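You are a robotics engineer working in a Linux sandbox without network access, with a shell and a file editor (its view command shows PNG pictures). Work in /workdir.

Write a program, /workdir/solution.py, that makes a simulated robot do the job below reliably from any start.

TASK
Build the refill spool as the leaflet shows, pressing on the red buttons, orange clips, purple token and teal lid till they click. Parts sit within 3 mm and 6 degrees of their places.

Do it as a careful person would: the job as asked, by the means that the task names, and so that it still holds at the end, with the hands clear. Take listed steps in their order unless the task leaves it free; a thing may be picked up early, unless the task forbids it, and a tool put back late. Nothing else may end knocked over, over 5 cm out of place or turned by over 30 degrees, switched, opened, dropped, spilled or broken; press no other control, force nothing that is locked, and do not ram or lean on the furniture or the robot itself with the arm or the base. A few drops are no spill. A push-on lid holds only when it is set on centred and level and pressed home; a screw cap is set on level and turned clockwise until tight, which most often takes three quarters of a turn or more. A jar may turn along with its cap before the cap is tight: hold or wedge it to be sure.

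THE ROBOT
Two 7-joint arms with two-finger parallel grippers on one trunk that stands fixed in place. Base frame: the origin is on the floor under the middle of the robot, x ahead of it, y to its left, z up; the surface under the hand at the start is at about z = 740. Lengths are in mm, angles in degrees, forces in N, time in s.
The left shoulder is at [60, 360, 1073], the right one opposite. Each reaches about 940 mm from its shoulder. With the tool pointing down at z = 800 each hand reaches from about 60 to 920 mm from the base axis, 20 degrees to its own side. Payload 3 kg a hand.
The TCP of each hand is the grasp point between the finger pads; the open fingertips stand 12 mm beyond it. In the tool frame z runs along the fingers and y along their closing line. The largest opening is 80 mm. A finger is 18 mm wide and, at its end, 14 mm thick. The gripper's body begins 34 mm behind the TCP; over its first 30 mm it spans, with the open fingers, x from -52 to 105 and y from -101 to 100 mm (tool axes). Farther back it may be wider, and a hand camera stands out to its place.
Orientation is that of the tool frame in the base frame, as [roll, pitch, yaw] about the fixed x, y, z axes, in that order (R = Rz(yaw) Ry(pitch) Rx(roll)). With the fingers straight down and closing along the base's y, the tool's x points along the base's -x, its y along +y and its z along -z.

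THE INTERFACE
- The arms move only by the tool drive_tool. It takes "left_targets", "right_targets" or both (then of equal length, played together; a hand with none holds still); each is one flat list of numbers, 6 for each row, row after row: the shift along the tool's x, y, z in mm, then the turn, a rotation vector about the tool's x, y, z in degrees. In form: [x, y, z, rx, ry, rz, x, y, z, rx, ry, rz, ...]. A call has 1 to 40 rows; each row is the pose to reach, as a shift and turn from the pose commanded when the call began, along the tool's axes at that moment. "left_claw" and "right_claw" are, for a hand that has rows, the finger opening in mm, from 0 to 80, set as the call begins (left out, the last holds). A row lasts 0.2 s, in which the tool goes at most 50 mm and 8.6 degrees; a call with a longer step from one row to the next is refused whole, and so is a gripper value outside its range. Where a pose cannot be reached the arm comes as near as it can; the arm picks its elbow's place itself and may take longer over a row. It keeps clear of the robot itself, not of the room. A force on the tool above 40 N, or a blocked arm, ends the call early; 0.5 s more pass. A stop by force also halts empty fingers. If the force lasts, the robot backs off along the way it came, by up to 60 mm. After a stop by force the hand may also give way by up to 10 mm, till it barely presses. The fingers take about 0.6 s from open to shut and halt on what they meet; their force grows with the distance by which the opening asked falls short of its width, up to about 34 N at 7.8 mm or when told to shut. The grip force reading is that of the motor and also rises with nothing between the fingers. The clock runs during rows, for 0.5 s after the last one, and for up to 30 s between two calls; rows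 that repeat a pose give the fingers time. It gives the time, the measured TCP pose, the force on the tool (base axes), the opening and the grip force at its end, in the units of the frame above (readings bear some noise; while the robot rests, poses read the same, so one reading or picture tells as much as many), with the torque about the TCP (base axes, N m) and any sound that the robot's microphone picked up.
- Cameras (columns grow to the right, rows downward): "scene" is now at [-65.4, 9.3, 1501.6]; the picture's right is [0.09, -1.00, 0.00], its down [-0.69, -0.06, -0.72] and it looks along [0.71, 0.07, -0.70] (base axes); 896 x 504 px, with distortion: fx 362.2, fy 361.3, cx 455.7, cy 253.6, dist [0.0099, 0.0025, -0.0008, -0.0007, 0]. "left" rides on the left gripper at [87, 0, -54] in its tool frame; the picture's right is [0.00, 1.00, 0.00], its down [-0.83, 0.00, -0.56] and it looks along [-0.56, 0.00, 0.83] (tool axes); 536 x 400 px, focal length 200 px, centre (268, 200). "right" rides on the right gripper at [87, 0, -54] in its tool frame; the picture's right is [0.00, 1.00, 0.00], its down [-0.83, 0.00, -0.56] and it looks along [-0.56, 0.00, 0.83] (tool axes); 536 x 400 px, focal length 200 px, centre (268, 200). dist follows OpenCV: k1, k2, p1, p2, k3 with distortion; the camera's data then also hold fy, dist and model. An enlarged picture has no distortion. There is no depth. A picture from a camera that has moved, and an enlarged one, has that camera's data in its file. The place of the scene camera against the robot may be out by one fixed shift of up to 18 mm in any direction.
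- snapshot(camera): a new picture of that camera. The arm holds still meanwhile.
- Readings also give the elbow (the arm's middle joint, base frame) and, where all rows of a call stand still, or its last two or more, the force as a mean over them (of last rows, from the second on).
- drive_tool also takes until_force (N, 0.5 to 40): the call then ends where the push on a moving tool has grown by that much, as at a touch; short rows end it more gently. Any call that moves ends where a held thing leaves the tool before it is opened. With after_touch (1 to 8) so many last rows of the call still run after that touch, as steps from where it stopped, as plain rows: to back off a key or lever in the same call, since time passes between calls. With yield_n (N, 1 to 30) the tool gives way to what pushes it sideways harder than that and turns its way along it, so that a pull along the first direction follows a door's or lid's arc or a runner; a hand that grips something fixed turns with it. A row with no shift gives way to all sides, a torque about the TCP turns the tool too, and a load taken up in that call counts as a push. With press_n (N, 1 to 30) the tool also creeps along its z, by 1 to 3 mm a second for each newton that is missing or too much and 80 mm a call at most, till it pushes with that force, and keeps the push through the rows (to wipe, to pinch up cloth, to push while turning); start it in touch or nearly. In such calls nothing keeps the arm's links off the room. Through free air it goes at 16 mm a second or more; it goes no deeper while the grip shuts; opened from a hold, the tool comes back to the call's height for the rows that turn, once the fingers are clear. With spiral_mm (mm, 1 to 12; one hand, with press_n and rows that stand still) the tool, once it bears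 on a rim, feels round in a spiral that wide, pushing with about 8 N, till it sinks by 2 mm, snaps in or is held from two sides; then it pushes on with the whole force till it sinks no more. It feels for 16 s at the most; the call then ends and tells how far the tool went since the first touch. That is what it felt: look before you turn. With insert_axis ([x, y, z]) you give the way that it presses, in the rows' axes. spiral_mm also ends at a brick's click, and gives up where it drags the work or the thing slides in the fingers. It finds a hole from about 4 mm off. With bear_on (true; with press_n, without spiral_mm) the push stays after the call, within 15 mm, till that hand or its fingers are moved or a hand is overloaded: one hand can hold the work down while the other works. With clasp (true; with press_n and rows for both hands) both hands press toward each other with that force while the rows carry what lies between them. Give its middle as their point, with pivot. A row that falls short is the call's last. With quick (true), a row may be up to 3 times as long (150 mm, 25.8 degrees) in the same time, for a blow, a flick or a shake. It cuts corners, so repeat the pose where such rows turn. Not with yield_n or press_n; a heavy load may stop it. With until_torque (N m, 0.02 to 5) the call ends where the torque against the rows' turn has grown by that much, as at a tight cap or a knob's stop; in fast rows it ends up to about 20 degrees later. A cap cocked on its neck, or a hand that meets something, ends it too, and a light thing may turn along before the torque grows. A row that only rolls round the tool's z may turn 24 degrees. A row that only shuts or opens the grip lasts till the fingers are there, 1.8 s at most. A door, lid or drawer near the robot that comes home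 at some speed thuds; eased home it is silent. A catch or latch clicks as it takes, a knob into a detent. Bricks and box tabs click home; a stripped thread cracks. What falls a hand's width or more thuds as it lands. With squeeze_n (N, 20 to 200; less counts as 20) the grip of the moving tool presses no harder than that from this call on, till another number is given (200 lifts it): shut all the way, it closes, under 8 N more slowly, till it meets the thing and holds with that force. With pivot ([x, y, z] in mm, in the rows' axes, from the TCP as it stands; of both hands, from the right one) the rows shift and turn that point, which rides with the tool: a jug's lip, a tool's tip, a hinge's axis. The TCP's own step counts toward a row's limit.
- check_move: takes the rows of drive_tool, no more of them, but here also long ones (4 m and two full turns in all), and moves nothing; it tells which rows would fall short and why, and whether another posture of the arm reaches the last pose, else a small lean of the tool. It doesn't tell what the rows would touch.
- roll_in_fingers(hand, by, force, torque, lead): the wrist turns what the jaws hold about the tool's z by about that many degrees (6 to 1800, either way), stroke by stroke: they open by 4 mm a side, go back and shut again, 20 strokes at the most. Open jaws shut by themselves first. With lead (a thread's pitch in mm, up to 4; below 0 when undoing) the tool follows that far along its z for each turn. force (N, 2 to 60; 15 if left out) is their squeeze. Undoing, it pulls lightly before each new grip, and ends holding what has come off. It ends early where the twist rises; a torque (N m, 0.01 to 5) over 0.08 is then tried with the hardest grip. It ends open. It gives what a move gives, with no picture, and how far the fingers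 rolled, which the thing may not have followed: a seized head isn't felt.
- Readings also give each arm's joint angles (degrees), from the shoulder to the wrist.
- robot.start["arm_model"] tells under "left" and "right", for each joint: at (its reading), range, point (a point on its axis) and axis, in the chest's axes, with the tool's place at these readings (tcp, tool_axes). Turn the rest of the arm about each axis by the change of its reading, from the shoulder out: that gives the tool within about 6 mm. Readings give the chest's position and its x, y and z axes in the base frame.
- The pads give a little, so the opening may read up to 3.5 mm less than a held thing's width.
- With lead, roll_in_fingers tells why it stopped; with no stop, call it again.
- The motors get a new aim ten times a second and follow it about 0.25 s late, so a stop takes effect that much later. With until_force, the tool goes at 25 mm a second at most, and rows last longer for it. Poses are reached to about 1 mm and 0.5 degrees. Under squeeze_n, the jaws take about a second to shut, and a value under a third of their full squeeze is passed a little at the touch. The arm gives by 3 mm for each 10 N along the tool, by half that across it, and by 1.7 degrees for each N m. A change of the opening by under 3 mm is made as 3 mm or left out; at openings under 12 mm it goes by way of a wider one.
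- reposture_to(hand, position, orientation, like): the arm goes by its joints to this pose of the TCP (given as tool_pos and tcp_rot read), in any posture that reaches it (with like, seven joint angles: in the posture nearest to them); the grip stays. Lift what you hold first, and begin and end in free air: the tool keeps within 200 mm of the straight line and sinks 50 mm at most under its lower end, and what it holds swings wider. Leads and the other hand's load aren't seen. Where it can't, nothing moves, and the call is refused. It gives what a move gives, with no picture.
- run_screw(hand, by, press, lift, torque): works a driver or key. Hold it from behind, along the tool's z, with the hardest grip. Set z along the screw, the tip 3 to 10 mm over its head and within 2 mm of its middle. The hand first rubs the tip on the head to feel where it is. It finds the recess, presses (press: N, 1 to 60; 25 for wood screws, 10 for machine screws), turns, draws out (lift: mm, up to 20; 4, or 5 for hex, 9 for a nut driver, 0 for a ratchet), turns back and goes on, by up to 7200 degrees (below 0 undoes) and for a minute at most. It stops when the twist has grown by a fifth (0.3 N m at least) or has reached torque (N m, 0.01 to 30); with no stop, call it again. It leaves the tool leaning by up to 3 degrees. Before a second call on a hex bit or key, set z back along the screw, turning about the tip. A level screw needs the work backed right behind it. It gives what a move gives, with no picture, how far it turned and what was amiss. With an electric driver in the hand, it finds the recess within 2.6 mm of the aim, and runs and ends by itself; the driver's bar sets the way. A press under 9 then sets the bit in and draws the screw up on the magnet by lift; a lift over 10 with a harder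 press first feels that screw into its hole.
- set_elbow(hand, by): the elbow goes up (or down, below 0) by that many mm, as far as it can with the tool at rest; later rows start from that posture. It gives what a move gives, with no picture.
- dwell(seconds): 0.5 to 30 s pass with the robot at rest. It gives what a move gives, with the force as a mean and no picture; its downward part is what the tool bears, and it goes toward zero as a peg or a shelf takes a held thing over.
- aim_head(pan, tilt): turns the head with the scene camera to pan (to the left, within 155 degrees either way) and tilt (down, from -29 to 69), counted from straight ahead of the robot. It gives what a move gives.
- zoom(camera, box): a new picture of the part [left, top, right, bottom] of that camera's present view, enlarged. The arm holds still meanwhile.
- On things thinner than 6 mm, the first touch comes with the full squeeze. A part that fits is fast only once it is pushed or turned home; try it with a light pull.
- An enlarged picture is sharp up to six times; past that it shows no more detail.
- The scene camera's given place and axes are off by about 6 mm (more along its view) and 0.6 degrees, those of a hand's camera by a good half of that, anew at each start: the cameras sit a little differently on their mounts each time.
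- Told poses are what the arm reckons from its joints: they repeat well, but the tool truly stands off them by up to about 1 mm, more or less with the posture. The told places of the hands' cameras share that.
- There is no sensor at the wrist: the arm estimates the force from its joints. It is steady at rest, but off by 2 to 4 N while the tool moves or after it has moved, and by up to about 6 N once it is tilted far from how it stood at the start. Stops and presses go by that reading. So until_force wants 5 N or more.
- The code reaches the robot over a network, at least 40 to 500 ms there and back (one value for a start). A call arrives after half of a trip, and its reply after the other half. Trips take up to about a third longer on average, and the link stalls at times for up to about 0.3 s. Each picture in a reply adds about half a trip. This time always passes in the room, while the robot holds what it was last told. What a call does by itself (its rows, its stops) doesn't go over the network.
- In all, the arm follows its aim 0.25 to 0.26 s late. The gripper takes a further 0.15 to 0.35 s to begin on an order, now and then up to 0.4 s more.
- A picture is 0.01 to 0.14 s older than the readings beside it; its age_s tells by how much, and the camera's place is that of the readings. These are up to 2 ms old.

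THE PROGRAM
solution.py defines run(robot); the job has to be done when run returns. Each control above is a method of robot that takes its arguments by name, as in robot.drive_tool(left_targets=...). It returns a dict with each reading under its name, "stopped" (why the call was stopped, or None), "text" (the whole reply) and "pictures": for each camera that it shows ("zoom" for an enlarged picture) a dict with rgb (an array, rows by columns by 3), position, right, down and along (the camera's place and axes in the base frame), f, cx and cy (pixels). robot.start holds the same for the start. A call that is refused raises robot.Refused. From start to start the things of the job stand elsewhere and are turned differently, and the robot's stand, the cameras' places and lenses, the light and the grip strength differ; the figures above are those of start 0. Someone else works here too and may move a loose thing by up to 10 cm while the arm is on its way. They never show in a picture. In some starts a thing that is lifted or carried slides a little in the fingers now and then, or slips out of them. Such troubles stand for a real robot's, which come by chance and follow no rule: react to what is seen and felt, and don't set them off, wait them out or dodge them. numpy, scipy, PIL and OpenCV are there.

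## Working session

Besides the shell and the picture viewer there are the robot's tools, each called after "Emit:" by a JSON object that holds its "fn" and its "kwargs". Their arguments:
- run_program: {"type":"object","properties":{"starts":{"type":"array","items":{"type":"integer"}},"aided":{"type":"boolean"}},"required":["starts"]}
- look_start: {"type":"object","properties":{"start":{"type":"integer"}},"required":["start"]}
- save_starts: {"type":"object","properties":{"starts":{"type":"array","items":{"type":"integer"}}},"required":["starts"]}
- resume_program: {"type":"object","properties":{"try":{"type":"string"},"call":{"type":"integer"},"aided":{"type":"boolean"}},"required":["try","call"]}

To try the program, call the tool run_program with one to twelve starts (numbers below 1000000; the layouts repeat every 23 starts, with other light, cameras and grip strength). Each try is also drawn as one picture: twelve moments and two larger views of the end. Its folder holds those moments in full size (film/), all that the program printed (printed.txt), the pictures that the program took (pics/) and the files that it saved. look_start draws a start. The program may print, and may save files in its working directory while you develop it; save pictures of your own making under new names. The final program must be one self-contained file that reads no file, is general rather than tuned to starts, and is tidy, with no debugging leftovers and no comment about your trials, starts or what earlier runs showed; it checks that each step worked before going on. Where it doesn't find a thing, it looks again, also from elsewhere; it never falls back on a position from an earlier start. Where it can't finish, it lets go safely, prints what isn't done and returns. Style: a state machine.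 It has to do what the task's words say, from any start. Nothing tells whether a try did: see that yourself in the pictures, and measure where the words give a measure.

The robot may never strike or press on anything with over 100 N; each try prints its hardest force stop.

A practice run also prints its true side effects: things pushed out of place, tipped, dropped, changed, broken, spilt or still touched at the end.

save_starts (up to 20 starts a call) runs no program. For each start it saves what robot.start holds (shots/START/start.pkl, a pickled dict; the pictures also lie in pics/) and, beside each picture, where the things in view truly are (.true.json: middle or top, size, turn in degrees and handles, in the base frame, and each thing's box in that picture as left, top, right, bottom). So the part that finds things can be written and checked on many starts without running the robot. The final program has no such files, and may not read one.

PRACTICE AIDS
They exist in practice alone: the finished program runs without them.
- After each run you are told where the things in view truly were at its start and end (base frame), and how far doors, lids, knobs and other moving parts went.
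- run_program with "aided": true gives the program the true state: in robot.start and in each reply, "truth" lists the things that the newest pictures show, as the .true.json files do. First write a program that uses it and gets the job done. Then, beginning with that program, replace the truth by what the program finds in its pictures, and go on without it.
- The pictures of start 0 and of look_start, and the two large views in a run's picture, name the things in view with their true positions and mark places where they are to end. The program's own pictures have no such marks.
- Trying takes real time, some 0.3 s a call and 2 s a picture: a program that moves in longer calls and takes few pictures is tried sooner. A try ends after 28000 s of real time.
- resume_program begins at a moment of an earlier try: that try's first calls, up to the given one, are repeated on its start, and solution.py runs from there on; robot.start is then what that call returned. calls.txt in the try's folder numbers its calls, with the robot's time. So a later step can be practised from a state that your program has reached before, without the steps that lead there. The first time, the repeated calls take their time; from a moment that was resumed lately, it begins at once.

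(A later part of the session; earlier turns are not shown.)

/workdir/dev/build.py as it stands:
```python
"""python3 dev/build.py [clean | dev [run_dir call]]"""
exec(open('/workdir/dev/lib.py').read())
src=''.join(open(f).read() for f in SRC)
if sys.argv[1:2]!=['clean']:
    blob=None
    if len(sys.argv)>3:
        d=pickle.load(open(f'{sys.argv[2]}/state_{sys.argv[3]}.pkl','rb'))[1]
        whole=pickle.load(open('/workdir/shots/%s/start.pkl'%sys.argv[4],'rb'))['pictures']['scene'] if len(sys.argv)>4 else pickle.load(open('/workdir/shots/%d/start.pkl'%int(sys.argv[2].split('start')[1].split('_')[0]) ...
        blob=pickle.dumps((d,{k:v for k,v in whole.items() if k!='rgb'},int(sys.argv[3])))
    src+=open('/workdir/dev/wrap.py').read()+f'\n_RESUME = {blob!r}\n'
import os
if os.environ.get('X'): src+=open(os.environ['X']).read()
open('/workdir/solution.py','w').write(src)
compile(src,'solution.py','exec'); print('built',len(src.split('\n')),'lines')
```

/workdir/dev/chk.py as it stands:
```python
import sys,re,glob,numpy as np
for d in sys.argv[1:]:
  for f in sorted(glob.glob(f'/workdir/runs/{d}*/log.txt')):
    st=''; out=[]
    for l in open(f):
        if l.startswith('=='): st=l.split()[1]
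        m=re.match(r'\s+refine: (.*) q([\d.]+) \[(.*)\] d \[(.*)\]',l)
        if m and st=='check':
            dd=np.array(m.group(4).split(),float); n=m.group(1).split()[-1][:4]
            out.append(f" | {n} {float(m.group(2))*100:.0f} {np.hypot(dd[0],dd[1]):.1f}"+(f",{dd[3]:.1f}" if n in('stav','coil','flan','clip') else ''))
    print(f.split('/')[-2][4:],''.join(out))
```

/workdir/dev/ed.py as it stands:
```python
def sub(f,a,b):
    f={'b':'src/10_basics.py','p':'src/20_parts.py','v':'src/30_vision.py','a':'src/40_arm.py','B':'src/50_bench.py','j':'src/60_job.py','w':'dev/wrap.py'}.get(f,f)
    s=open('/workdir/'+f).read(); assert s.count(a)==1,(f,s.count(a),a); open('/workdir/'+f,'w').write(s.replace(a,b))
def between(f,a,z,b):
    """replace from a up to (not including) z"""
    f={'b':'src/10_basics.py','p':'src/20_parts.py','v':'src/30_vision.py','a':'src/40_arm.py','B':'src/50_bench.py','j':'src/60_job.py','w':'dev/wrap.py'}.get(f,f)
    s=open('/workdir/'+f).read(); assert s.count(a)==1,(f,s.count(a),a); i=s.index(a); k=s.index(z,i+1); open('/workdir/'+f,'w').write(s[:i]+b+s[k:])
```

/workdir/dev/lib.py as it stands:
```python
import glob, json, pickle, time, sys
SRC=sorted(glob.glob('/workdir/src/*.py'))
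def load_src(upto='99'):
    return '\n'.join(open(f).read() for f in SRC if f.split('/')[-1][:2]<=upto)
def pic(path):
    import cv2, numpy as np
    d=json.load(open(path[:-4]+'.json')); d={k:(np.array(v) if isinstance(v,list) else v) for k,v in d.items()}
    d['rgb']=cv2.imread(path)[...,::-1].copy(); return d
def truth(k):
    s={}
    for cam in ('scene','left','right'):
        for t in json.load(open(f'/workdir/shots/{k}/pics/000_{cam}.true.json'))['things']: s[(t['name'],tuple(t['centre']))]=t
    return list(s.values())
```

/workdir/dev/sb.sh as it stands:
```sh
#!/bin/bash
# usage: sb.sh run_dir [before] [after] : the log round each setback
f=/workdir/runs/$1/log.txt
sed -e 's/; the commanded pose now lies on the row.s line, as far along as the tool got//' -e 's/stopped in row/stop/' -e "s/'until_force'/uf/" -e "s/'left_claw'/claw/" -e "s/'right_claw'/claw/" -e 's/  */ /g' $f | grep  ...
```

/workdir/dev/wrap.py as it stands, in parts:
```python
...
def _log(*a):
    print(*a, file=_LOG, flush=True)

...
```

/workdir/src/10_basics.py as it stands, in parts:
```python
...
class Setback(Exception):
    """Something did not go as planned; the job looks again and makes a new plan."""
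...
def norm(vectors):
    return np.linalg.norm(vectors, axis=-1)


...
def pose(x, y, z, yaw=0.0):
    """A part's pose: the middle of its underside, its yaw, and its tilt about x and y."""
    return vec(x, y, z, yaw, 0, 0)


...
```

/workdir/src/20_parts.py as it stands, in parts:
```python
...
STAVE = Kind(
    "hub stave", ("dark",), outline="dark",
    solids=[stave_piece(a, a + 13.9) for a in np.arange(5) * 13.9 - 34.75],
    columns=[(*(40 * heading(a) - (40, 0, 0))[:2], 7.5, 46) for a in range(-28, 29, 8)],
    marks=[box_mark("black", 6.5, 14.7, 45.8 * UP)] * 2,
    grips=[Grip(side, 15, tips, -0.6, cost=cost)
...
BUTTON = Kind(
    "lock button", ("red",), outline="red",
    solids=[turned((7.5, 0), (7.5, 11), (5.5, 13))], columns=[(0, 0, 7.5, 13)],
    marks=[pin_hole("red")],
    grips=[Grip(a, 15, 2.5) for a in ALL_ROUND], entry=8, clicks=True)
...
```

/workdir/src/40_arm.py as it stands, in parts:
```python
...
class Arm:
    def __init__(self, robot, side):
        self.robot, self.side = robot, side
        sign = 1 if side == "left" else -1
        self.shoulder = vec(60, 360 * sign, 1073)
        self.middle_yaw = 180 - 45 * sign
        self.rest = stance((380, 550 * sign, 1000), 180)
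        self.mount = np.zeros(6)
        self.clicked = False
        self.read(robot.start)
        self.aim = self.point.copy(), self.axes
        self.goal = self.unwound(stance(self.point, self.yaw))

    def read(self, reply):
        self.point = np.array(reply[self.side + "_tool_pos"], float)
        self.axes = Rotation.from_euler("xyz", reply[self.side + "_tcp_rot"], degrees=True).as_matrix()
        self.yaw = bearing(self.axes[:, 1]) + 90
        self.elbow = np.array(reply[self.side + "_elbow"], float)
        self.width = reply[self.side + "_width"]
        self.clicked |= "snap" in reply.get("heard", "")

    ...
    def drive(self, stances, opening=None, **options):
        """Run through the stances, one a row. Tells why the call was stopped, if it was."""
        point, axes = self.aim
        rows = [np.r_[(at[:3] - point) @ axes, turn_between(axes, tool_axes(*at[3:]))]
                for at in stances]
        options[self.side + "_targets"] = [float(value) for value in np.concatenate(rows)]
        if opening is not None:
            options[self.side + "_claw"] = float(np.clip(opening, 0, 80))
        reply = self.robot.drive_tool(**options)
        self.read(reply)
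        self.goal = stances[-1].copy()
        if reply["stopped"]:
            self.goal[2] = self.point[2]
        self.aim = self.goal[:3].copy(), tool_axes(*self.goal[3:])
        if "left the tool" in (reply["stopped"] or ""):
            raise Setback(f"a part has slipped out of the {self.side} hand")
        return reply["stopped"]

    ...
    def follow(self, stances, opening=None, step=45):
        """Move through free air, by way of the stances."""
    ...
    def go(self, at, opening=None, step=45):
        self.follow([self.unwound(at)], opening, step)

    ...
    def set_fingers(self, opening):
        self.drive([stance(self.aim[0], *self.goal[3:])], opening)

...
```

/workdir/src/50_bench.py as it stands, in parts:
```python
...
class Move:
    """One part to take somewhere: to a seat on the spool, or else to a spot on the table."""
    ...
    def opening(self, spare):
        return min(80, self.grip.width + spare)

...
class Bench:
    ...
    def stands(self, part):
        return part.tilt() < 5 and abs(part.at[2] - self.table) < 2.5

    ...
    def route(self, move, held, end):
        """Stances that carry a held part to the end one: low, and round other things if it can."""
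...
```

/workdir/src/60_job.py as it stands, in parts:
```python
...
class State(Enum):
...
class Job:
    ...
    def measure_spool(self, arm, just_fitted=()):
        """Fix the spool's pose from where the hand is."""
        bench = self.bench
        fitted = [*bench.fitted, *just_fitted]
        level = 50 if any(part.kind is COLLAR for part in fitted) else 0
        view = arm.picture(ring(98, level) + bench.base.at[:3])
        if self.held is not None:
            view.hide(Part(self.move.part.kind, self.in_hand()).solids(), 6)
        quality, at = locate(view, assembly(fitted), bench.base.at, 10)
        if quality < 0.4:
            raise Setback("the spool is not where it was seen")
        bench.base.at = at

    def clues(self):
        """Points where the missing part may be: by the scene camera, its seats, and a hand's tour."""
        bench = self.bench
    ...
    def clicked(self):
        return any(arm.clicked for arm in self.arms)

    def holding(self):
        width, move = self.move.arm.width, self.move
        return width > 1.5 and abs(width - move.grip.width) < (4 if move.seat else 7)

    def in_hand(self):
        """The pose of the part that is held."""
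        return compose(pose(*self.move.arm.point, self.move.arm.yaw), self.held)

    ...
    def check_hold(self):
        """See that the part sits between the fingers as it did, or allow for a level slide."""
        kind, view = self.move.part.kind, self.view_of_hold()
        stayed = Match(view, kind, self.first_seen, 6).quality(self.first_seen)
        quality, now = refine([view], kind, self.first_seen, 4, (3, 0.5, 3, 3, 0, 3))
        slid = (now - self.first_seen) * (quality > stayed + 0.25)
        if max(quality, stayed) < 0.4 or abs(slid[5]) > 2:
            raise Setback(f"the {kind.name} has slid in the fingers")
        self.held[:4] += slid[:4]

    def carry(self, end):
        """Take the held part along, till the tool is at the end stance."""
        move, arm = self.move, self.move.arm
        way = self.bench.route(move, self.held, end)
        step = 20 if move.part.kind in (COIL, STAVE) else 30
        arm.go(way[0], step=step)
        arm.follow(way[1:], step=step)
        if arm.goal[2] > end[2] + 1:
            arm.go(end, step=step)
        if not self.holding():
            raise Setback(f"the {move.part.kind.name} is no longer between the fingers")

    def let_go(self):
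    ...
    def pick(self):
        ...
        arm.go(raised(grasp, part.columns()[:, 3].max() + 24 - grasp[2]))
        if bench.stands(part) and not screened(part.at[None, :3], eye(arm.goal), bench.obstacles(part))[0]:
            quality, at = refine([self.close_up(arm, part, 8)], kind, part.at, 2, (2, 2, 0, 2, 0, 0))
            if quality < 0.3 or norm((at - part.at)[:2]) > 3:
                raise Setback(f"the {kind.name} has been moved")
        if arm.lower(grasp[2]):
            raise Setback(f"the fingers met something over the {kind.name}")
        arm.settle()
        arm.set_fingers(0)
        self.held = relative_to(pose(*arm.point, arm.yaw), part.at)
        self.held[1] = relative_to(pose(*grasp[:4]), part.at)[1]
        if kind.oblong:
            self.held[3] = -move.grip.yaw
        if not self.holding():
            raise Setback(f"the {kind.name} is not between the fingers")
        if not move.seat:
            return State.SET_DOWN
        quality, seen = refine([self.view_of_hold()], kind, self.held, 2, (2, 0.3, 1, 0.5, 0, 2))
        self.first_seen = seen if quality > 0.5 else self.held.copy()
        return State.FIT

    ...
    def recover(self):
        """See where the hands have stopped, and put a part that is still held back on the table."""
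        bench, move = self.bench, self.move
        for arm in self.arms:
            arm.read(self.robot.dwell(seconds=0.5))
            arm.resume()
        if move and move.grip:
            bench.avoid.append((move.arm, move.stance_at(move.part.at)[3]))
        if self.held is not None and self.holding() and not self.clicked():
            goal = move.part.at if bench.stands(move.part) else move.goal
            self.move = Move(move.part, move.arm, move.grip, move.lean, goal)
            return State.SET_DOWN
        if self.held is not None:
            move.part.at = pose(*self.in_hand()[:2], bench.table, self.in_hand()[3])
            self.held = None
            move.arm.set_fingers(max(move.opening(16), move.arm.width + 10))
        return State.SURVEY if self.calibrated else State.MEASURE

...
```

```bash
cd /workdir; cat > /tmp/e3.py <<'EOF'
exec(open('/workdir/dev/ed.py').read())
sub('a','        self.clicked = False\n','        self.clicked = self.slipped = False\n')
sub('a','''        if "left the tool" in (reply["stopped"] or ""):
''','''        self.slipped = "left the tool" in (reply["stopped"] or "")
        if self.slipped:
''')
sub('j','''        if not self.holding():
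            raise Setback(f"the {move.part.kind.name} is no longer between the fingers")
''','')
sub('j','''        if max(quality, stayed) < 0.4 or abs(slid[5]) > 2:''','''        if not self.holding() or max(quality, stayed) < 0.4 or abs(slid[5]) > 2:''')
sub('j','''        if not self.holding():
            raise Setback(f"the {kind.name} is not between the fingers")
''','')
sub('j','''        arm.set_fingers(0)
''','''        arm.set_fingers(0)
        if not self.holding():
            arm.set_fingers(move.opening(16))
            raise Setback(f"the {kind.name} is not between the fingers")
''')
between('j','''        if self.held is not None and self.holding()''','''        return State.SURVEY if self.cal''','''        if self.held is not None:
            if move.arm.width > 1.5 and not move.arm.slipped and not self.clicked():
                goal = move.part.at if bench.stands(move.part) else move.goal
                self.move = Move(move.part, move.arm, move.grip, move.lean, goal)
                return State.SET_DOWN
            move.part.at = pose(*self.in_hand()[:2], bench.table, self.in_hand()[3])
            self.held = None
            move.arm.set_fingers(move.opening(16))
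''')
EOF
python3 /tmp/e3.py; python3 dev/build.py dev
cat > dev/x_drop.py <<'EOF'

# experiment: let go of each part once, somewhere on its way to the spool
_rng = np.random.default_rng(int(_tm.time() * 1000) % 99991)
_dropped = {}
_carry = Job.carry
def _drop_carry(job, end):
    move, arm = job.move, job.move.arm; kind = move.part.kind
    if move.seat and _dropped.get(kind, 0) < 1 + (kind in (STAVE, BUTTON)) and _rng.random() < _CHANCE:
        _dropped[kind] = _dropped.get(kind, 0) + 1
        way = job.bench.route(move, job.held, end)
        d = norm(way[:, :2] - job.bench.base.at[:2]); near = np.flatnonzero(d < 110 + kind.radius)
        k = max(2, _rng.integers(near[0] if len(near) else 2, len(way) + 1))
        arm.go(way[0], step=30); arm.follow(way[1:k], step=30)
        _log("DROP", kind.name, "at", job.in_hand()[:3] - job.bench.base.at[:3], "k", k)
        arm.set_fingers(move.opening(16)); arm.slipped = True
        raise Setback("test drop")
    _carry(job, end)
Job.carry = _drop_carry
_CHANCE = 0.5
EOF
```

```text
built 1923 lines
```

Emit:
{"fn": "run_program", "kwargs": {"starts": [26,25,27,29]}}

```text
start 26: the program ran to its end; ended at 882 s after 539 calls; force stops 0; side effects: none; picture: runs/023_start26/film.png
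truly, at the start (base frame, mm): post flange middle [793.0, 67.0, 771.0], turned -86.0 degrees; hub stave middle [666.0, 225.0, 763.0], turned -91.0 degrees; hub stave middle [713.0, 349.0, 763.0], turned -54.0 degrees; hub stave middle [602.0, 372.0, 763.0], turned -101.0 degrees; hub stave middle [678.0, 439.0, 763.0], turned -104.0 degrees; refill coil middle [849.0, 291.0, 762.0], turned -85.0 degrees; collar flange middle [819.0, -141.0, 748.0], turned -88.0 degrees; drier sleeve middle [802.0, 517.0, 771.0], turned -68.0 degrees; silica gel cartridge middle [892.0, 490.0, 766.0], turned -100.0 degrees; lock button middle [600.0, 136.0, 746.0], turned -82.0 degrees; lock button middle [590.0, -28.0, 746.0], turned -92.0 degrees; lock button middle [677.0, -163.0, 746.0], turned -116.0 degrees; lock button middle [623.0, -45.0, 746.0], turned -61.0 degrees; vented lid middle [923.0, -296.0, 746.0], turned -88.0 degrees; strand clip middle [701.0, -270.0, 746.0], turned -99.0 degrees; strand clip middle [658.0, -287.0, 746.0], turned -82.0 degrees
truly, at the end (base frame, mm): post flange middle [724.0, 44.0, 771.0], turned -54.0 degrees; hub stave middle [745.0, 14.0, 767.0], turned -55.0 degrees; hub stave middle [753.0, 66.0, 767.0], turned 36.0 degrees; hub stave middle [702.0, 74.0, 767.0], turned 126.0 degrees; hub stave middle [694.0, 23.0, 767.0], turned -145.0 degrees; refill coil middle [723.0, 44.0, 766.0], turned -53.0 degrees; collar flange middle [723.0, 44.0, 798.0], turned -54.0 degrees; drier sleeve middle [722.0, 44.0, 785.0], turned -60.0 degrees; silica gel cartridge middle [723.0, 44.0, 784.0], turned -105.0 degrees; lock button middle [700.0, 77.0, 801.0], turned -76.0 degrees; lock button middle [747.0, 12.0, 801.0], turned -146.0 degrees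; lock button middle [691.0, 21.0, 801.0], turned -125.0 degrees; lock button middle [756.0, 67.0, 801.0], turned -42.0 degrees; vented lid middle [722.0, 44.0, 819.0], turned -54.0 degrees; strand clip middle [680.0, 103.0, 801.0], turned -54.0 degrees; strand clip middle [766.0, -15.0, 801.0], turned -55.0 degrees
fitted 16 of 16

start 25: the program ran to its end; ended at 1001 s after 618 calls; force stops 0; side effects: none; picture: runs/023_start25/film.png
truly, at the start (base frame, mm): post flange middle [800.0, 81.0, 771.0], turned -78.0 degrees; hub stave middle [608.0, 162.0, 763.0], turned -78.0 degrees; hub stave middle [632.0, 287.0, 763.0], turned -78.0 degrees; hub stave middle [617.0, 351.0, 763.0], turned -89.0 degrees; hub stave middle [611.0, 438.0, 763.0], turned -60.0 degrees; refill coil middle [773.0, 307.0, 762.0], turned -81.0 degrees; collar flange middle [805.0, -141.0, 748.0], turned -95.0 degrees; drier sleeve middle [727.0, 508.0, 771.0], turned -118.0 degrees; silica gel cartridge middle [821.0, 482.0, 766.0], turned -103.0 degrees; lock button middle [661.0, 76.0, 746.0], turned -114.0 degrees; lock button middle [654.0, -55.0, 746.0], turned -66.0 degrees; lock button middle [671.0, -101.0, 746.0], turned -61.0 degrees; lock button middle [592.0, -54.0, 746.0], turned -75.0 degrees; vented lid middle [816.0, -312.0, 746.0], turned -58.0 degrees; strand clip middle [714.0, -265.0, 746.0], turned -126.0 degrees; strand clip middle [603.0, -248.0, 746.0], turned -93.0 degrees
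truly, at the end (base frame, mm): post flange middle [719.0, 37.0, 771.0], turned -63.0 degrees; hub stave middle [751.0, 54.0, 767.0], turned 27.0 degrees; hub stave middle [702.0, 70.0, 767.0], turned 117.0 degrees; hub stave middle [686.0, 21.0, 767.0], turned -153.0 degrees; hub stave middle [736.0, 4.0, 767.0], turned -63.0 degrees; refill coil middle [719.0, 38.0, 766.0], turned -62.0 degrees; collar flange middle [718.0, 37.0, 798.0], turned -63.0 degrees; drier sleeve middle [719.0, 37.0, 785.0], turned -119.0 degrees; silica gel cartridge middle [719.0, 37.0, 784.0], turned -105.0 degrees; lock button middle [700.0, 73.0, 801.0], turned -132.0 degrees; lock button middle [754.0, 55.0, 801.0], turned -85.0 degrees; lock button middle [737.0, 2.0, 801.0], turned -49.0 degrees; lock button middle [683.0, 19.0, 801.0], turned -92.0 degrees; vented lid middle [719.0, 37.0, 819.0], turned -62.0 degrees; strand clip middle [684.0, 102.0, 801.0], turned -62.0 degrees; strand clip middle [752.0, -27.0, 801.0], turned -64.0 degrees
Setback: a part has slipped out of the left hand
Setback: the strand clip has slid in the fingers
Setback: the strand clip has slid in the fingers
fitted 16 of 16

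start 27: the program ran to its end; ended at 962 s after 572 calls; force stops 0; side effects: none; picture: runs/023_start27/film.png
truly, at the start (base frame, mm): post flange middle [794.0, 88.0, 771.0], turned -99.0 degrees; hub stave middle [646.0, 186.0, 763.0], turned -69.0 degrees; hub stave middle [625.0, 258.0, 763.0], turned -75.0 degrees; hub stave middle [653.0, 336.0, 763.0], turned -103.0 degrees; hub stave middle [674.0, 477.0, 763.0], turned -115.0 degrees; refill coil middle [859.0, 292.0, 762.0], turned -87.0 degrees; collar flange middle [782.0, -138.0, 748.0], turned -102.0 degrees; drier sleeve middle [758.0, 440.0, 771.0], turned -126.0 degrees; lock button middle [631.0, 65.0, 746.0], turned -85.0 degrees; lock button middle [643.0, 2.0, 746.0], turned -83.0 degrees; lock button middle [649.0, -141.0, 746.0], turned -66.0 degrees; lock button middle [605.0, -59.0, 746.0], turned -78.0 degrees; vented lid middle [796.0, -343.0, 746.0], turned -60.0 degrees; strand clip middle [705.0, -275.0, 746.0], turned -113.0 degrees; strand clip middle [661.0, -299.0, 746.0], turned -60.0 degrees; colour token middle [606.0, -163.0, 745.0], turned -115.0 degrees
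truly, at the end (base frame, mm): post flange middle [706.0, 43.0, 771.0], turned -68.0 degrees; hub stave middle [693.0, 77.0, 767.0], turned 111.0 degrees; hub stave middle [741.0, 57.0, 767.0], turned 23.0 degrees; hub stave middle [720.0, 9.0, 767.0], turned -67.0 degrees; hub stave middle [672.0, 29.0, 767.0], turned -158.0 degrees; refill coil middle [706.0, 42.0, 766.0], turned -68.0 degrees; collar flange middle [706.0, 44.0, 798.0], turned -68.0 degrees; drier sleeve middle [705.0, 44.0, 785.0], turned -120.0 degrees; lock button middle [744.0, 58.0, 801.0], turned -34.0 degrees; lock button middle [721.0, 6.0, 801.0], turned -76.0 degrees; lock button middle [669.0, 28.0, 801.0], turned -76.0 degrees; lock button middle [691.0, 80.0, 801.0], turned -42.0 degrees; vented lid middle [705.0, 44.0, 819.0], turned -68.0 degrees; strand clip middle [733.0, -24.0, 801.0], turned -69.0 degrees; strand clip middle [678.0, 111.0, 801.0], turned -68.0 degrees; colour token middle [641.0, 18.0, 800.0], turned -108.0 degrees
fitted 16 of 16

start 29: the program ran to its end; ended at 945 s after 621 calls; force stops 0; side effects: none; picture: runs/023_start29/film.png
truly, at the start (base frame, mm): post flange middle [778.0, 82.0, 771.0], turned -90.0 degrees; hub stave middle [622.0, 237.0, 763.0], turned -83.0 degrees; hub stave middle [640.0, 184.0, 763.0], turned -86.0 degrees; hub stave middle [650.0, 310.0, 763.0], turned -78.0 degrees; hub stave middle [641.0, 456.0, 763.0], turned -112.0 degrees; refill coil middle [795.0, 338.0, 762.0], turned -108.0 degrees; collar flange middle [786.0, -138.0, 748.0], turned -104.0 degrees; drier sleeve middle [830.0, 526.0, 771.0], turned -61.0 degrees; silica gel cartridge middle [949.0, 398.0, 766.0], turned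 -97.0 degrees; lock button middle [628.0, 116.0, 746.0], turned -94.0 degrees; lock button middle [598.0, 20.0, 746.0], turned -74.0 degrees; lock button middle [656.0, 33.0, 746.0], turned -108.0 degrees; lock button middle [644.0, -111.0, 746.0], turned -102.0 degrees; vented lid middle [868.0, -321.0, 746.0], turned -60.0 degrees; strand clip middle [620.0, -160.0, 746.0], turned -88.0 degrees; strand clip middle [605.0, -215.0, 746.0], turned -94.0 degrees
truly, at the end (base frame, mm): post flange middle [725.0, 47.0, 771.0], turned -61.0 degrees; hub stave middle [743.0, 15.0, 767.0], turned -60.0 degrees; hub stave middle [707.0, 79.0, 767.0], turned 118.0 degrees; hub stave middle [757.0, 65.0, 767.0], turned 28.0 degrees; hub stave middle [693.0, 29.0, 767.0], turned -151.0 degrees; refill coil middle [725.0, 47.0, 766.0], turned -151.0 degrees; collar flange middle [724.0, 47.0, 798.0], turned -62.0 degrees; drier sleeve middle [724.0, 48.0, 785.0], turned -68.0 degrees; silica gel cartridge middle [725.0, 48.0, 784.0], turned -98.0 degrees; lock button middle [744.0, 12.0, 801.0], turned -111.0 degrees; lock button middle [690.0, 28.0, 801.0], turned -72.0 degrees; lock button middle [760.0, 66.0, 801.0], turned -35.0 degrees; lock button middle [706.0, 82.0, 801.0], turned -88.0 degrees; vented lid middle [724.0, 48.0, 819.0], turned -62.0 degrees; strand clip middle [690.0, 111.0, 801.0], turned -61.0 degrees; strand clip middle [759.0, -17.0, 801.0], turned -63.0 degrees
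Setback: the hub stave does not go into its place
fitted 16 of 16
```

```bash
cd /workdir; python3 dev/chk.py 023; W=230 dev/sb.sh 023_start25 4 22 | head -90; W=200 dev/sb.sh 023_start29 40 3
```

```text
start25  | stav 81 0.2,-0.8 | stav 64 0.7,-2.4 | stav 80 0.5,-0.1 | stav 66 0.9,1.9 | coil 58 0.2,0.5 | flan 100 0.1,0.0 | butt 100 0.5 | butt 100 0.9 | butt 99 0.5 | butt 100 0.9 | slee 94 0.7 | cart 72 0.7 | lid 83 0.6 | toke 98 0.3 | clip 62 0.5,-5.0 | clip 57 1.5,-1.4
start26  | stav 73 0.6,-1.4 | stav 65 0.6,-2.5 | stav 74 0.9,0.2 | stav 57 0.4,-0.9 | coil 54 0.1,0.9 | flan 98 0.1,-0.0 | butt 100 1.1 | butt 100 0.9 | butt 98 1.1 | butt 100 1.0 | slee 91 0.9 | cart 54 1.5 | lid 84 0.5 | toke 98 0.2 | clip 88 0.1,-0.1 | clip 67 1.6,0.0
start27  | stav 81 0.1,-0.5 | stav 81 0.6,0.5 | stav 80 0.6,-0.0 | stav 68 0.4,-3.1 | coil 60 1.4,0.1 | flan 96 0.1,-0.0 | butt 100 1.0 | butt 98 1.1 | butt 97 1.1 | butt 98 1.0 | slee 94 0.7 | cart 100 2.3 | lid 83 0.3 | toke 98 0.2 | clip 90 0.2,-1.1 | clip 86 0.2,0.2
start29  | stav 68 0.4,0.4 | stav 67 0.5,-1.8 | stav 63 0.2,-2.0 | stav 60 0.4,-2.8 | coil 53 1.0,-0.3 | flan 97 0.1,0.0 | butt 98 1.2 | butt 100 0.9 | butt 98 1.0 | butt 100 0.8 | slee 92 0.7 | cart 100 1.9 | lid 82 0.7 | toke 97 0.2 | clip 66 1.3,-0.0 | clip 66 1.5,0.0
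== fit #182 t327 refill coil
 route: lift [15. 15. 15. 39. 74. 77. 77. 77. 77.] len 289 of 276 
 #183 t329 l n4 [724.7 266.7 794.2] yaw129.2 F [-1.5 -0.3 -1.3] w 29.8 el1246 
 #184 t332 l n19 [743.6 104. 854.1] yaw139.5 F [-0.6 1. -0.6] w 0.0 el1228 stop 11 (left hand): the held thing left the tool; the commanded pose is now the measured one
 SETBACK a part has slipped out of the left hand
== recover #184 t332 refill coil
 #185 t333 r n0 {'seconds': 0.5} [ 379.8 -550.1 999.9] yaw180.0 F [-1.2 -0.6 1.1] w 80.0 el1390 
 #186 t334 r n0 {'seconds': 0.5} [ 379.8 -550.1 999.9] yaw180.0 F [-1.2 -0.6 1. ] w 80.0 el1390 
 #187 t335 l n1 {claw: 46.5} [743.6 104.2 854.1] yaw139.5 F [-0.5 1. -0.5] w 45.8 el1228 
== survey #187 t335 refill coil
== search #187 t335 
 #188 t337 l n4 [743.9 104.3 890.6] yaw139.6 F [ 0.6 1.6 -1.3] w 45.8 el1243 
 #189 t341 l n17 [ 379.5 549.4 1000.7] yaw179.8 F [ 0. 1.5 -0.6] w 45.8 el1391 
 leads: [[803.0, 193.0, 762.0], [746.0, 124.0, 764.0], [766.0, 66.0, 822.0]] 
 vantages: left [[836.0, 221.0, 912.0, 30.0, 0.0], [777.0, 238.0, 912.0, 120.0, 0.0], [758.0, 167.0, 912.0, 210.0, 0.0]] 
 #192 t347 l n23 {claw: 80.0} [836.2 221.2 911.9] yaw30.0 F [-0.2 0.5 2. ] w 79.8 el1171 
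 #194 t350 l n15 {claw: 80.0} [777.5 237.9 911.8] yaw120.2 F [ 0.4 -0.6 -0.3] w 79.8 el1254 
 #196 t354 l n15 {claw: 80.0} [758. 167.7 912.1] yaw-150.0 F [ 0.6 0.3 -1.4] w 79.8 el1250 
 recognise: at [803.06 193.32 762.3 ] -> [802.16 128.6 742.93 279.6 -1.52 1.05] tilt 2 mid [802.56 129.18 764.91] q [np.float64(0.82), np.float64(0.8), np.float64(0.78)] proud inf (1.7s)
== survey #197 t354 
 #198 t360 l n16 [ 379.7 549.8 1000.5] yaw180.0 F [ 1.8 1.9 -0.3] w 79.8 el1368 
 #199 t362 l n0 {'hand': 'left', 'position': [380.0, 550.0, 1000.0], 'orientation': [180, 0, 180], 'like': [-12, -27, -20, 156, -12, 50, -22]} [379.8 549.9 999.6] yaw180.0 F [1.7 1.4 2.1] w 79.8 el1390 
== plan #201 t362 
 plan: State.PICK refill coil [802.16 128.6 742.93 279.6 ] left grip(-210.00706855163563,-31,-54) w30 lean 0+0 -> [665. 255. 740.3 330. ] seat=False cost 0.0 
== pick #201 t362 refill coil
 #202 t367 l n18 {claw: 46.5} [744.2 151.9 929.8] yaw69.6 F [-1.6 2. -1.5] w 46.7 el1273 
 #203 t369 l n6 [744. 151.7 811. ] yaw69.7 F [ 0.9 1.5 -0.6] w 46.7 el1221 
--
 #521 t852 r n4 [ 604.3 -247.5 769.4] yaw-92.3 F [ 0.3 1.5 -0.5] w 23.7 el1295 
 #522 t856 r n14 [753.1 -26.9 833. ] yaw-63.1 F [ 0.2 -0.5 0.2] w 23.7 el1172 
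 stayed: q0.09
 refine: strand clip q0.77 [ 1.05 1.03 -14.1 -179.52 0. -4.59] d [ 1.52 0.66 0.38 -0.22 0. -3.91] 
 SETBACK the strand clip has slid in the fingers
== recover #523 t856 strand clip
 #524 t857 r n0 {'seconds': 0.5} [753. -26.9 833. ] yaw-63.1 F [ 0.2 -0.6 0.2] w 23.7 el1172 
 #525 t858 r n0 {'seconds': 0.5} [753. -26.9 833. ] yaw-63.1 F [ 0.2 -0.5 0.1] w 23.7 el1172 
== set_down #525 t858 strand clip
 route: lift [78. 69. 41. 15. 15. 15. 15. 15. 15.] len 297 of 266 
 #526 t860 r n3 [753. -26.9 833. ] yaw-63.1 F [ 0.2 -0.6 0.1] w 23.7 el1172 
 #527 t864 r n14 [ 604.8 -248.7 770.1] yaw-92.2 F [ 0.5 0.2 -0.7] w 23.7 el1296 
 #528 t866 r n8 {uf: 8} [ 604.5 -248.1 754.6] yaw-92.2 F [1. 0.1 0.7] w 23.7 el1286 
 #529 t867 r n1 {claw: 34.0} [ 604.5 -248.1 754.5] yaw-92.2 F [ 1.4 0.2 -0.1] w 33.6 el1286 
 #530 t869 r n5 [ 604.5 -248.3 794.5] yaw-92.2 F [-0.1 -0.2 0.1] w 33.6 el1310 
== survey #530 t869 strand clip
 #531 t870 r n6 [ 604.2 -247.9 890.1] yaw-92.2 F [ 0.1 -0.7 -0.9] w 33.6 el1352 
 #532 t874 r n15 [ 381.9 -551.4 1000.8] yaw-179.7 F [-1.5 0.7 -1.5] w 33.6 el1391 
 locate: spool q0.75 [718.41 37.17 740.3 -62.76] d [-0.52 -1.36 0. -0.08] 
== plan #534 t874 
 plan: State.PICK strand clip [ 606.04 -248.13 740.3 87.59] right grip(180,0,0) w24 lean 0+0 -> [752.42 -26.33 794.3 117.31] seat=True cost 7.0 
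== pick #534 t874 strand clip
 #535 t878 r n15 {claw: 40.0} [ 605.2 -247.7 890.2] yaw-92.0 F [-0.5 0.2 1. ] w 39.7 el1352 
 #536 t880 r n5 [ 605.2 -247.8 830. ] yaw-92.0 F [ 0.3 -0.8 1.1] w 39.7 el1327 
 locate: strand clip q0.98 [ 605.16 -247.68 740.3 88.06] d [-0.89 0.45 0. 0.47] 
 #538 t882 r n5 [ 604.7 -248. 777.2] yaw-92.0 F [-0.9 -1. 0.2] w 39.7 el1300 
 refine: strand clip q0.96 [ 605.3 -247.85 740.3 88.08 0. 0. ] d [ 0.14 -0.17 0. 0.03 0. 0. ] 
--
 #575 t936 r n18 [683.9 100.8 836.5] yaw-61.4 F [ 0.1 -1.8 -0.3] w 23.7 el1162 
 #576 t938 r n4 [683.8 100.6 833.1] yaw-61.4 F [-0.3 -1.7 -0.8] w 23.7 el1160 
 stayed: q0.12
 refine: strand clip q0.85 [ 0.93 0.87 -15.12 -179.62 0. -3.41] d [ 1.47 0.58 0.35 -0.03 0. -2.83] 
 SETBACK the strand clip has slid in the fingers
== recover #577 t938 strand clip
 #578 t939 r n0 {'seconds': 0.5} [683.8 100.7 833.1] yaw-61.4 F [-0.3 -1.7 -0.6] w 23.7 el1160 
 #579 t940 r n0 {'seconds': 0.5} [683.8 100.6 833.1] yaw-61.4 F [-0.3 -1.6 -0.7] w 23.7 el1160 
== set_down #579 t940 strand clip
 route: lift [82. 74. 79. 66. 20. 15. 15. 15. 15.] len 407 of 367 
 #580 t942 r n4 [683.8 100.8 836.9] yaw-61.4 F [ 0.1 -1.3 -0.9] w 23.7 el1162 
 #581 t946 r n18 [ 714.6 -264.6 770.9] yaw-125.7 F [ 0.8 -2. -1. ] w 23.7 el1240 
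 #582 t949 r n8 {uf: 8} [ 714.9 -264.4 755.3] yaw-125.6 F [-0.3 1.2 0.1] w 23.7 el1230 
 #583 t950 r n1 {claw: 34.0} [ 714.8 -264.5 755.3] yaw-125.6 F [-0.3 1.3 0.2] w 33.6 el1230 
 #584 t951 r n5 [ 714.6 -264.7 794.9] yaw-125.6 F [ 0.9 -1. -1.2] w 33.6 el1253 
== survey #584 t951 strand clip
 #585 t953 r n6 [ 714.8 -264.5 890.8] yaw-125.6 F [ 0.1 -0.8 0.2] w 33.6 el1298 
 #586 t957 r n14 [ 381. -550. 1000.2] yaw-179.7 F [1.2 0.4 0.8] w 33.6 el1390 
 locate: spool q0.82 [718.49 36.36 740.3 -61.25] d [-0.77 -0.64 0. 0.12] 
== plan #588 t957 
 plan: State.PICK strand clip [ 715.55 -264.53 740.3 54.63] right grip(180,0,0) w24 lean 0+0 -> [684.28 101.07 794.3 118.63] seat=True cost 7.6 
== pick #588 t957 strand clip
 #589 t961 r n14 {claw: 40.0} [ 715.6 -264.6 890.1] yaw-125.3 F [-0.6 0.2 1.1] w 39.7 el1298 
 #590 t962 r n5 [ 715.8 -264.5 829.4] yaw-125.3 F [ 0.5 -1.2 1. ] w 39.7 el1271 
 locate: strand clip q1.00 [ 714.65 -264.64 740.3 54.53] d [-0.9 -0.11 0. -0.1 ] 
 #592 t964 r n5 [ 714.8 -264.8 777.4] yaw-125.3 F [-0.5 -0.1 -0.3] w 39.7 el1243 
 refine: strand clip q0.99 [ 714.77 -264.99 740.3 54.53 0. 0. ] d [ 0.12 -0.35 0. -0.01 0. 0. ] 
 #93 t168 l n4 [694.9 17.7 843.5] yaw117.3 F [-0.5 -2. -0.8] w 14.2 el1231 
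 #94 t170 l n33 {uf: 10} [695.1 17.7 840.2] yaw117.3 F [ 0. -1.4 0.2] w 14.2 el1229 stop 6 (left hand): FORCE
 #95 t171 l n31 {uf: 10} [695.2 17.6 840.2] yaw117.3 F [ 0.4 -1.6 -0.1] w 14.2 el1229 stop 4 (left hand): FORCE
 #96 t173 l n4 [695.1 17.4 844.5] yaw117.3 F [ 0.5 -1.3 -0.8] w 14.2 el1231 
 #97 t174 l n4 [693.9 19.6 843.3] yaw117.3 F [ 0.5 -2.5 0.5] w 14.2 el1233 
 #98 t176 l n33 {uf: 10} [694.4 18.2 840.3] yaw117.4 F [-0.4 -1. 0.2] w 14.2 el1230 stop 7 (left hand): FORCE
 #99 t177 l n31 {uf: 10} [694.3 18.3 840.3] yaw117.4 F [ 1. -1.4 0.2] w 14.2 el1230 stop 5 (left hand): FORCE
 #100 t179 l n4 [693.5 18.9 845.2] yaw117.3 F [ 1.4 -2.9 -1.1] w 14.2 el1233 
 #101 t180 l n4 [692.9 17.8 843.5] yaw117.8 F [-0.2 -1.8 -0.4] w 14.2 el1233 
 #102 t182 l n33 {uf: 10} [693.3 17.5 840.1] yaw117.8 F [-0.3 -2.8 0. ] w 14.2 el1230 stop 7 (left hand): FORCE
 #103 t183 l n31 {uf: 10} [693.3 17.5 840.1] yaw117.8 F [ 0.5 -2.5 1.1] w 14.2 el1231 stop 5 (left hand): FORCE
 #104 t185 l n4 [693. 17.6 845.2] yaw117.8 F [-0.7 -2.8 -0.7] w 14.2 el1233 
 #105 t186 l n4 [694. 17.2 842.8] yaw117.8 F [-0.1 -1.7 0.9] w 14.2 el1231 
 #106 t188 l n33 {uf: 10} [694.3 16.8 840.3] yaw117.8 F [-0.5 -2.5 1.6] w 14.2 el1230 stop 6 (left hand): FORCE
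 #107 t189 l n31 {uf: 10} [694.4 16.6 840.3] yaw117.8 F [-0.4 -2.5 1.4] w 14.2 el1229 stop 4 (left hand): FORCE
 #108 t191 l n4 [694.2 16.5 845. ] yaw117.8 F [ 0.5 -2.6 -0.2] w 14.2 el1232 
 #109 t192 l n4 [695.6 18. 843.3] yaw117.8 F [-0.3 -1. 0.9] w 14.2 el1231 
 #110 t194 l n33 {uf: 10} [696.2 17.5 840.3] yaw117.8 F [-0.8 -2.2 1.5] w 14.2 el1228 stop 6 (left hand): FORCE
 #111 t195 l n31 {uf: 10} [696.3 17.3 840.3] yaw117.8 F [ 0.7 -2. 0.6] w 14.2 el1228 stop 4 (left hand): FORCE
 #112 t197 l n4 [695.8 17.8 844.9] yaw117.8 F [-0.4 -2. -0.5] w 14.2 el1231 
 #113 t198 l n4 [694.7 19.7 843.5] yaw117.8 F [ 0.5 -2.8 -0.3] w 14.2 el1232 
 #114 t200 l n33 {uf: 10} [694.9 19.7 838.8] yaw117.7 F [ 0.3 -2.4 -0.2] w 14.2 el1229 stop 6 (left hand): FORCE
 #115 t201 l n31 {uf: 10} [694.9 19.7 838.8] yaw117.7 F [-1. -2.2 -0.1] w 14.2 el1229 stop 4 (left hand): FORCE
 #116 t203 l n4 [694.8 19.9 843.5] yaw117.7 F [ 0.5 -1.9 -0.4] w 14.2 el1232 
 #117 t204 l n4 [693.3 19.7 843.3] yaw117.7 F [ 0.3 -2. 0.1] w 14.2 el1233 
 #118 t206 l n33 {uf: 10} [693.6 19.9 838.8] yaw117.7 F [ 0.5 -2. 1.6] w 14.2 el1230 stop 6 (left hand): FORCE
 #119 t207 l n31 {uf: 10} [693.5 19.8 838.8] yaw117.7 F [ 0.5 -0.7 0.4] w 14.2 el1230 stop 5 (left hand): FORCE
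 #120 t209 l n4 [693.4 19.9 843.6] yaw117.7 F [-0.4 -2.4 -1.5] w 14.2 el1233 
 #121 t210 l n4 [692.1 18.2 843.1] yaw117.7 F [-0.8 -1. -0.4] w 14.2 el1233 
 #122 t212 l n33 {uf: 10} [692.4 17.1 840.3] yaw117.7 F [-0.2 -1.4 1.4] w 14.2 el1231 stop 6 (left hand): FORCE
 #123 t213 l n31 {uf: 10} [692.5 17. 840.3] yaw117.7 F [-0.1 -1.7 0.7] w 14.2 el1231 stop 4 (left hand): FORCE
 #124 t214 l n4 [691.8 17.5 845. ] yaw117.7 F [-0.8 -2.8 -1.6] w 14.2 el1234 
 #125 t216 l n4 [693.2 16.1 843.7] yaw117.7 F [ 0. -2.1 -0.7] w 14.2 el1231 
 #126 t218 l n33 {uf: 10} [693.3 16.2 840.2] yaw117.7 F [-0.6 -2.8 0.3] w 14.2 el1230 stop 5 (left hand): FORCE
 #127 t219 l n31 {uf: 10} [693.3 16.1 840.2] yaw117.7 F [-0.2 -2.3 0.9] w 14.2 el1229 stop 4 (left hand): FORCE
 #128 t220 l n4 [693.3 16.3 845. ] yaw117.7 F [ 0.1 -1.8 -0.4] w 14.2 el1232 
 #129 t222 l n4 [695. 16. 843.2] yaw117.7 F [-1.5 -1.4 0. ] w 14.2 el1230 
 #130 t223 l n33 {uf: 10} [695.1 16.2 840.1] yaw117.7 F [-1.5 -1.9 0.4] w 14.2 el1228 stop 6 (left hand): FORCE
 #131 t225 l n31 {uf: 10} [695.1 16.2 840.1] yaw117.7 F [-1.4 -1.8 0.7] w 14.2 el1228 stop 4 (left hand): FORCE
 #132 t226 l n4 [695.1 16. 844.7] yaw117.7 F [ 0.6 -1.9 -1.3] w 14.2 el1230 
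 SETBACK the hub stave does not go into its place
== recover #132 t226 hub stave
 #133 t227 r n0 {'seconds': 0.5} [ 380.2 -550.5 999.1] yaw-180.0 F [ 0.9 -0.1 -1.5] w 25.0 el1390 
 #134 t228 r n0 {'seconds': 0.5} [ 380.2 -550.5 999.1] yaw-180.0 F [ 0.8 0. -1.7] w 25.0 el1390 
```

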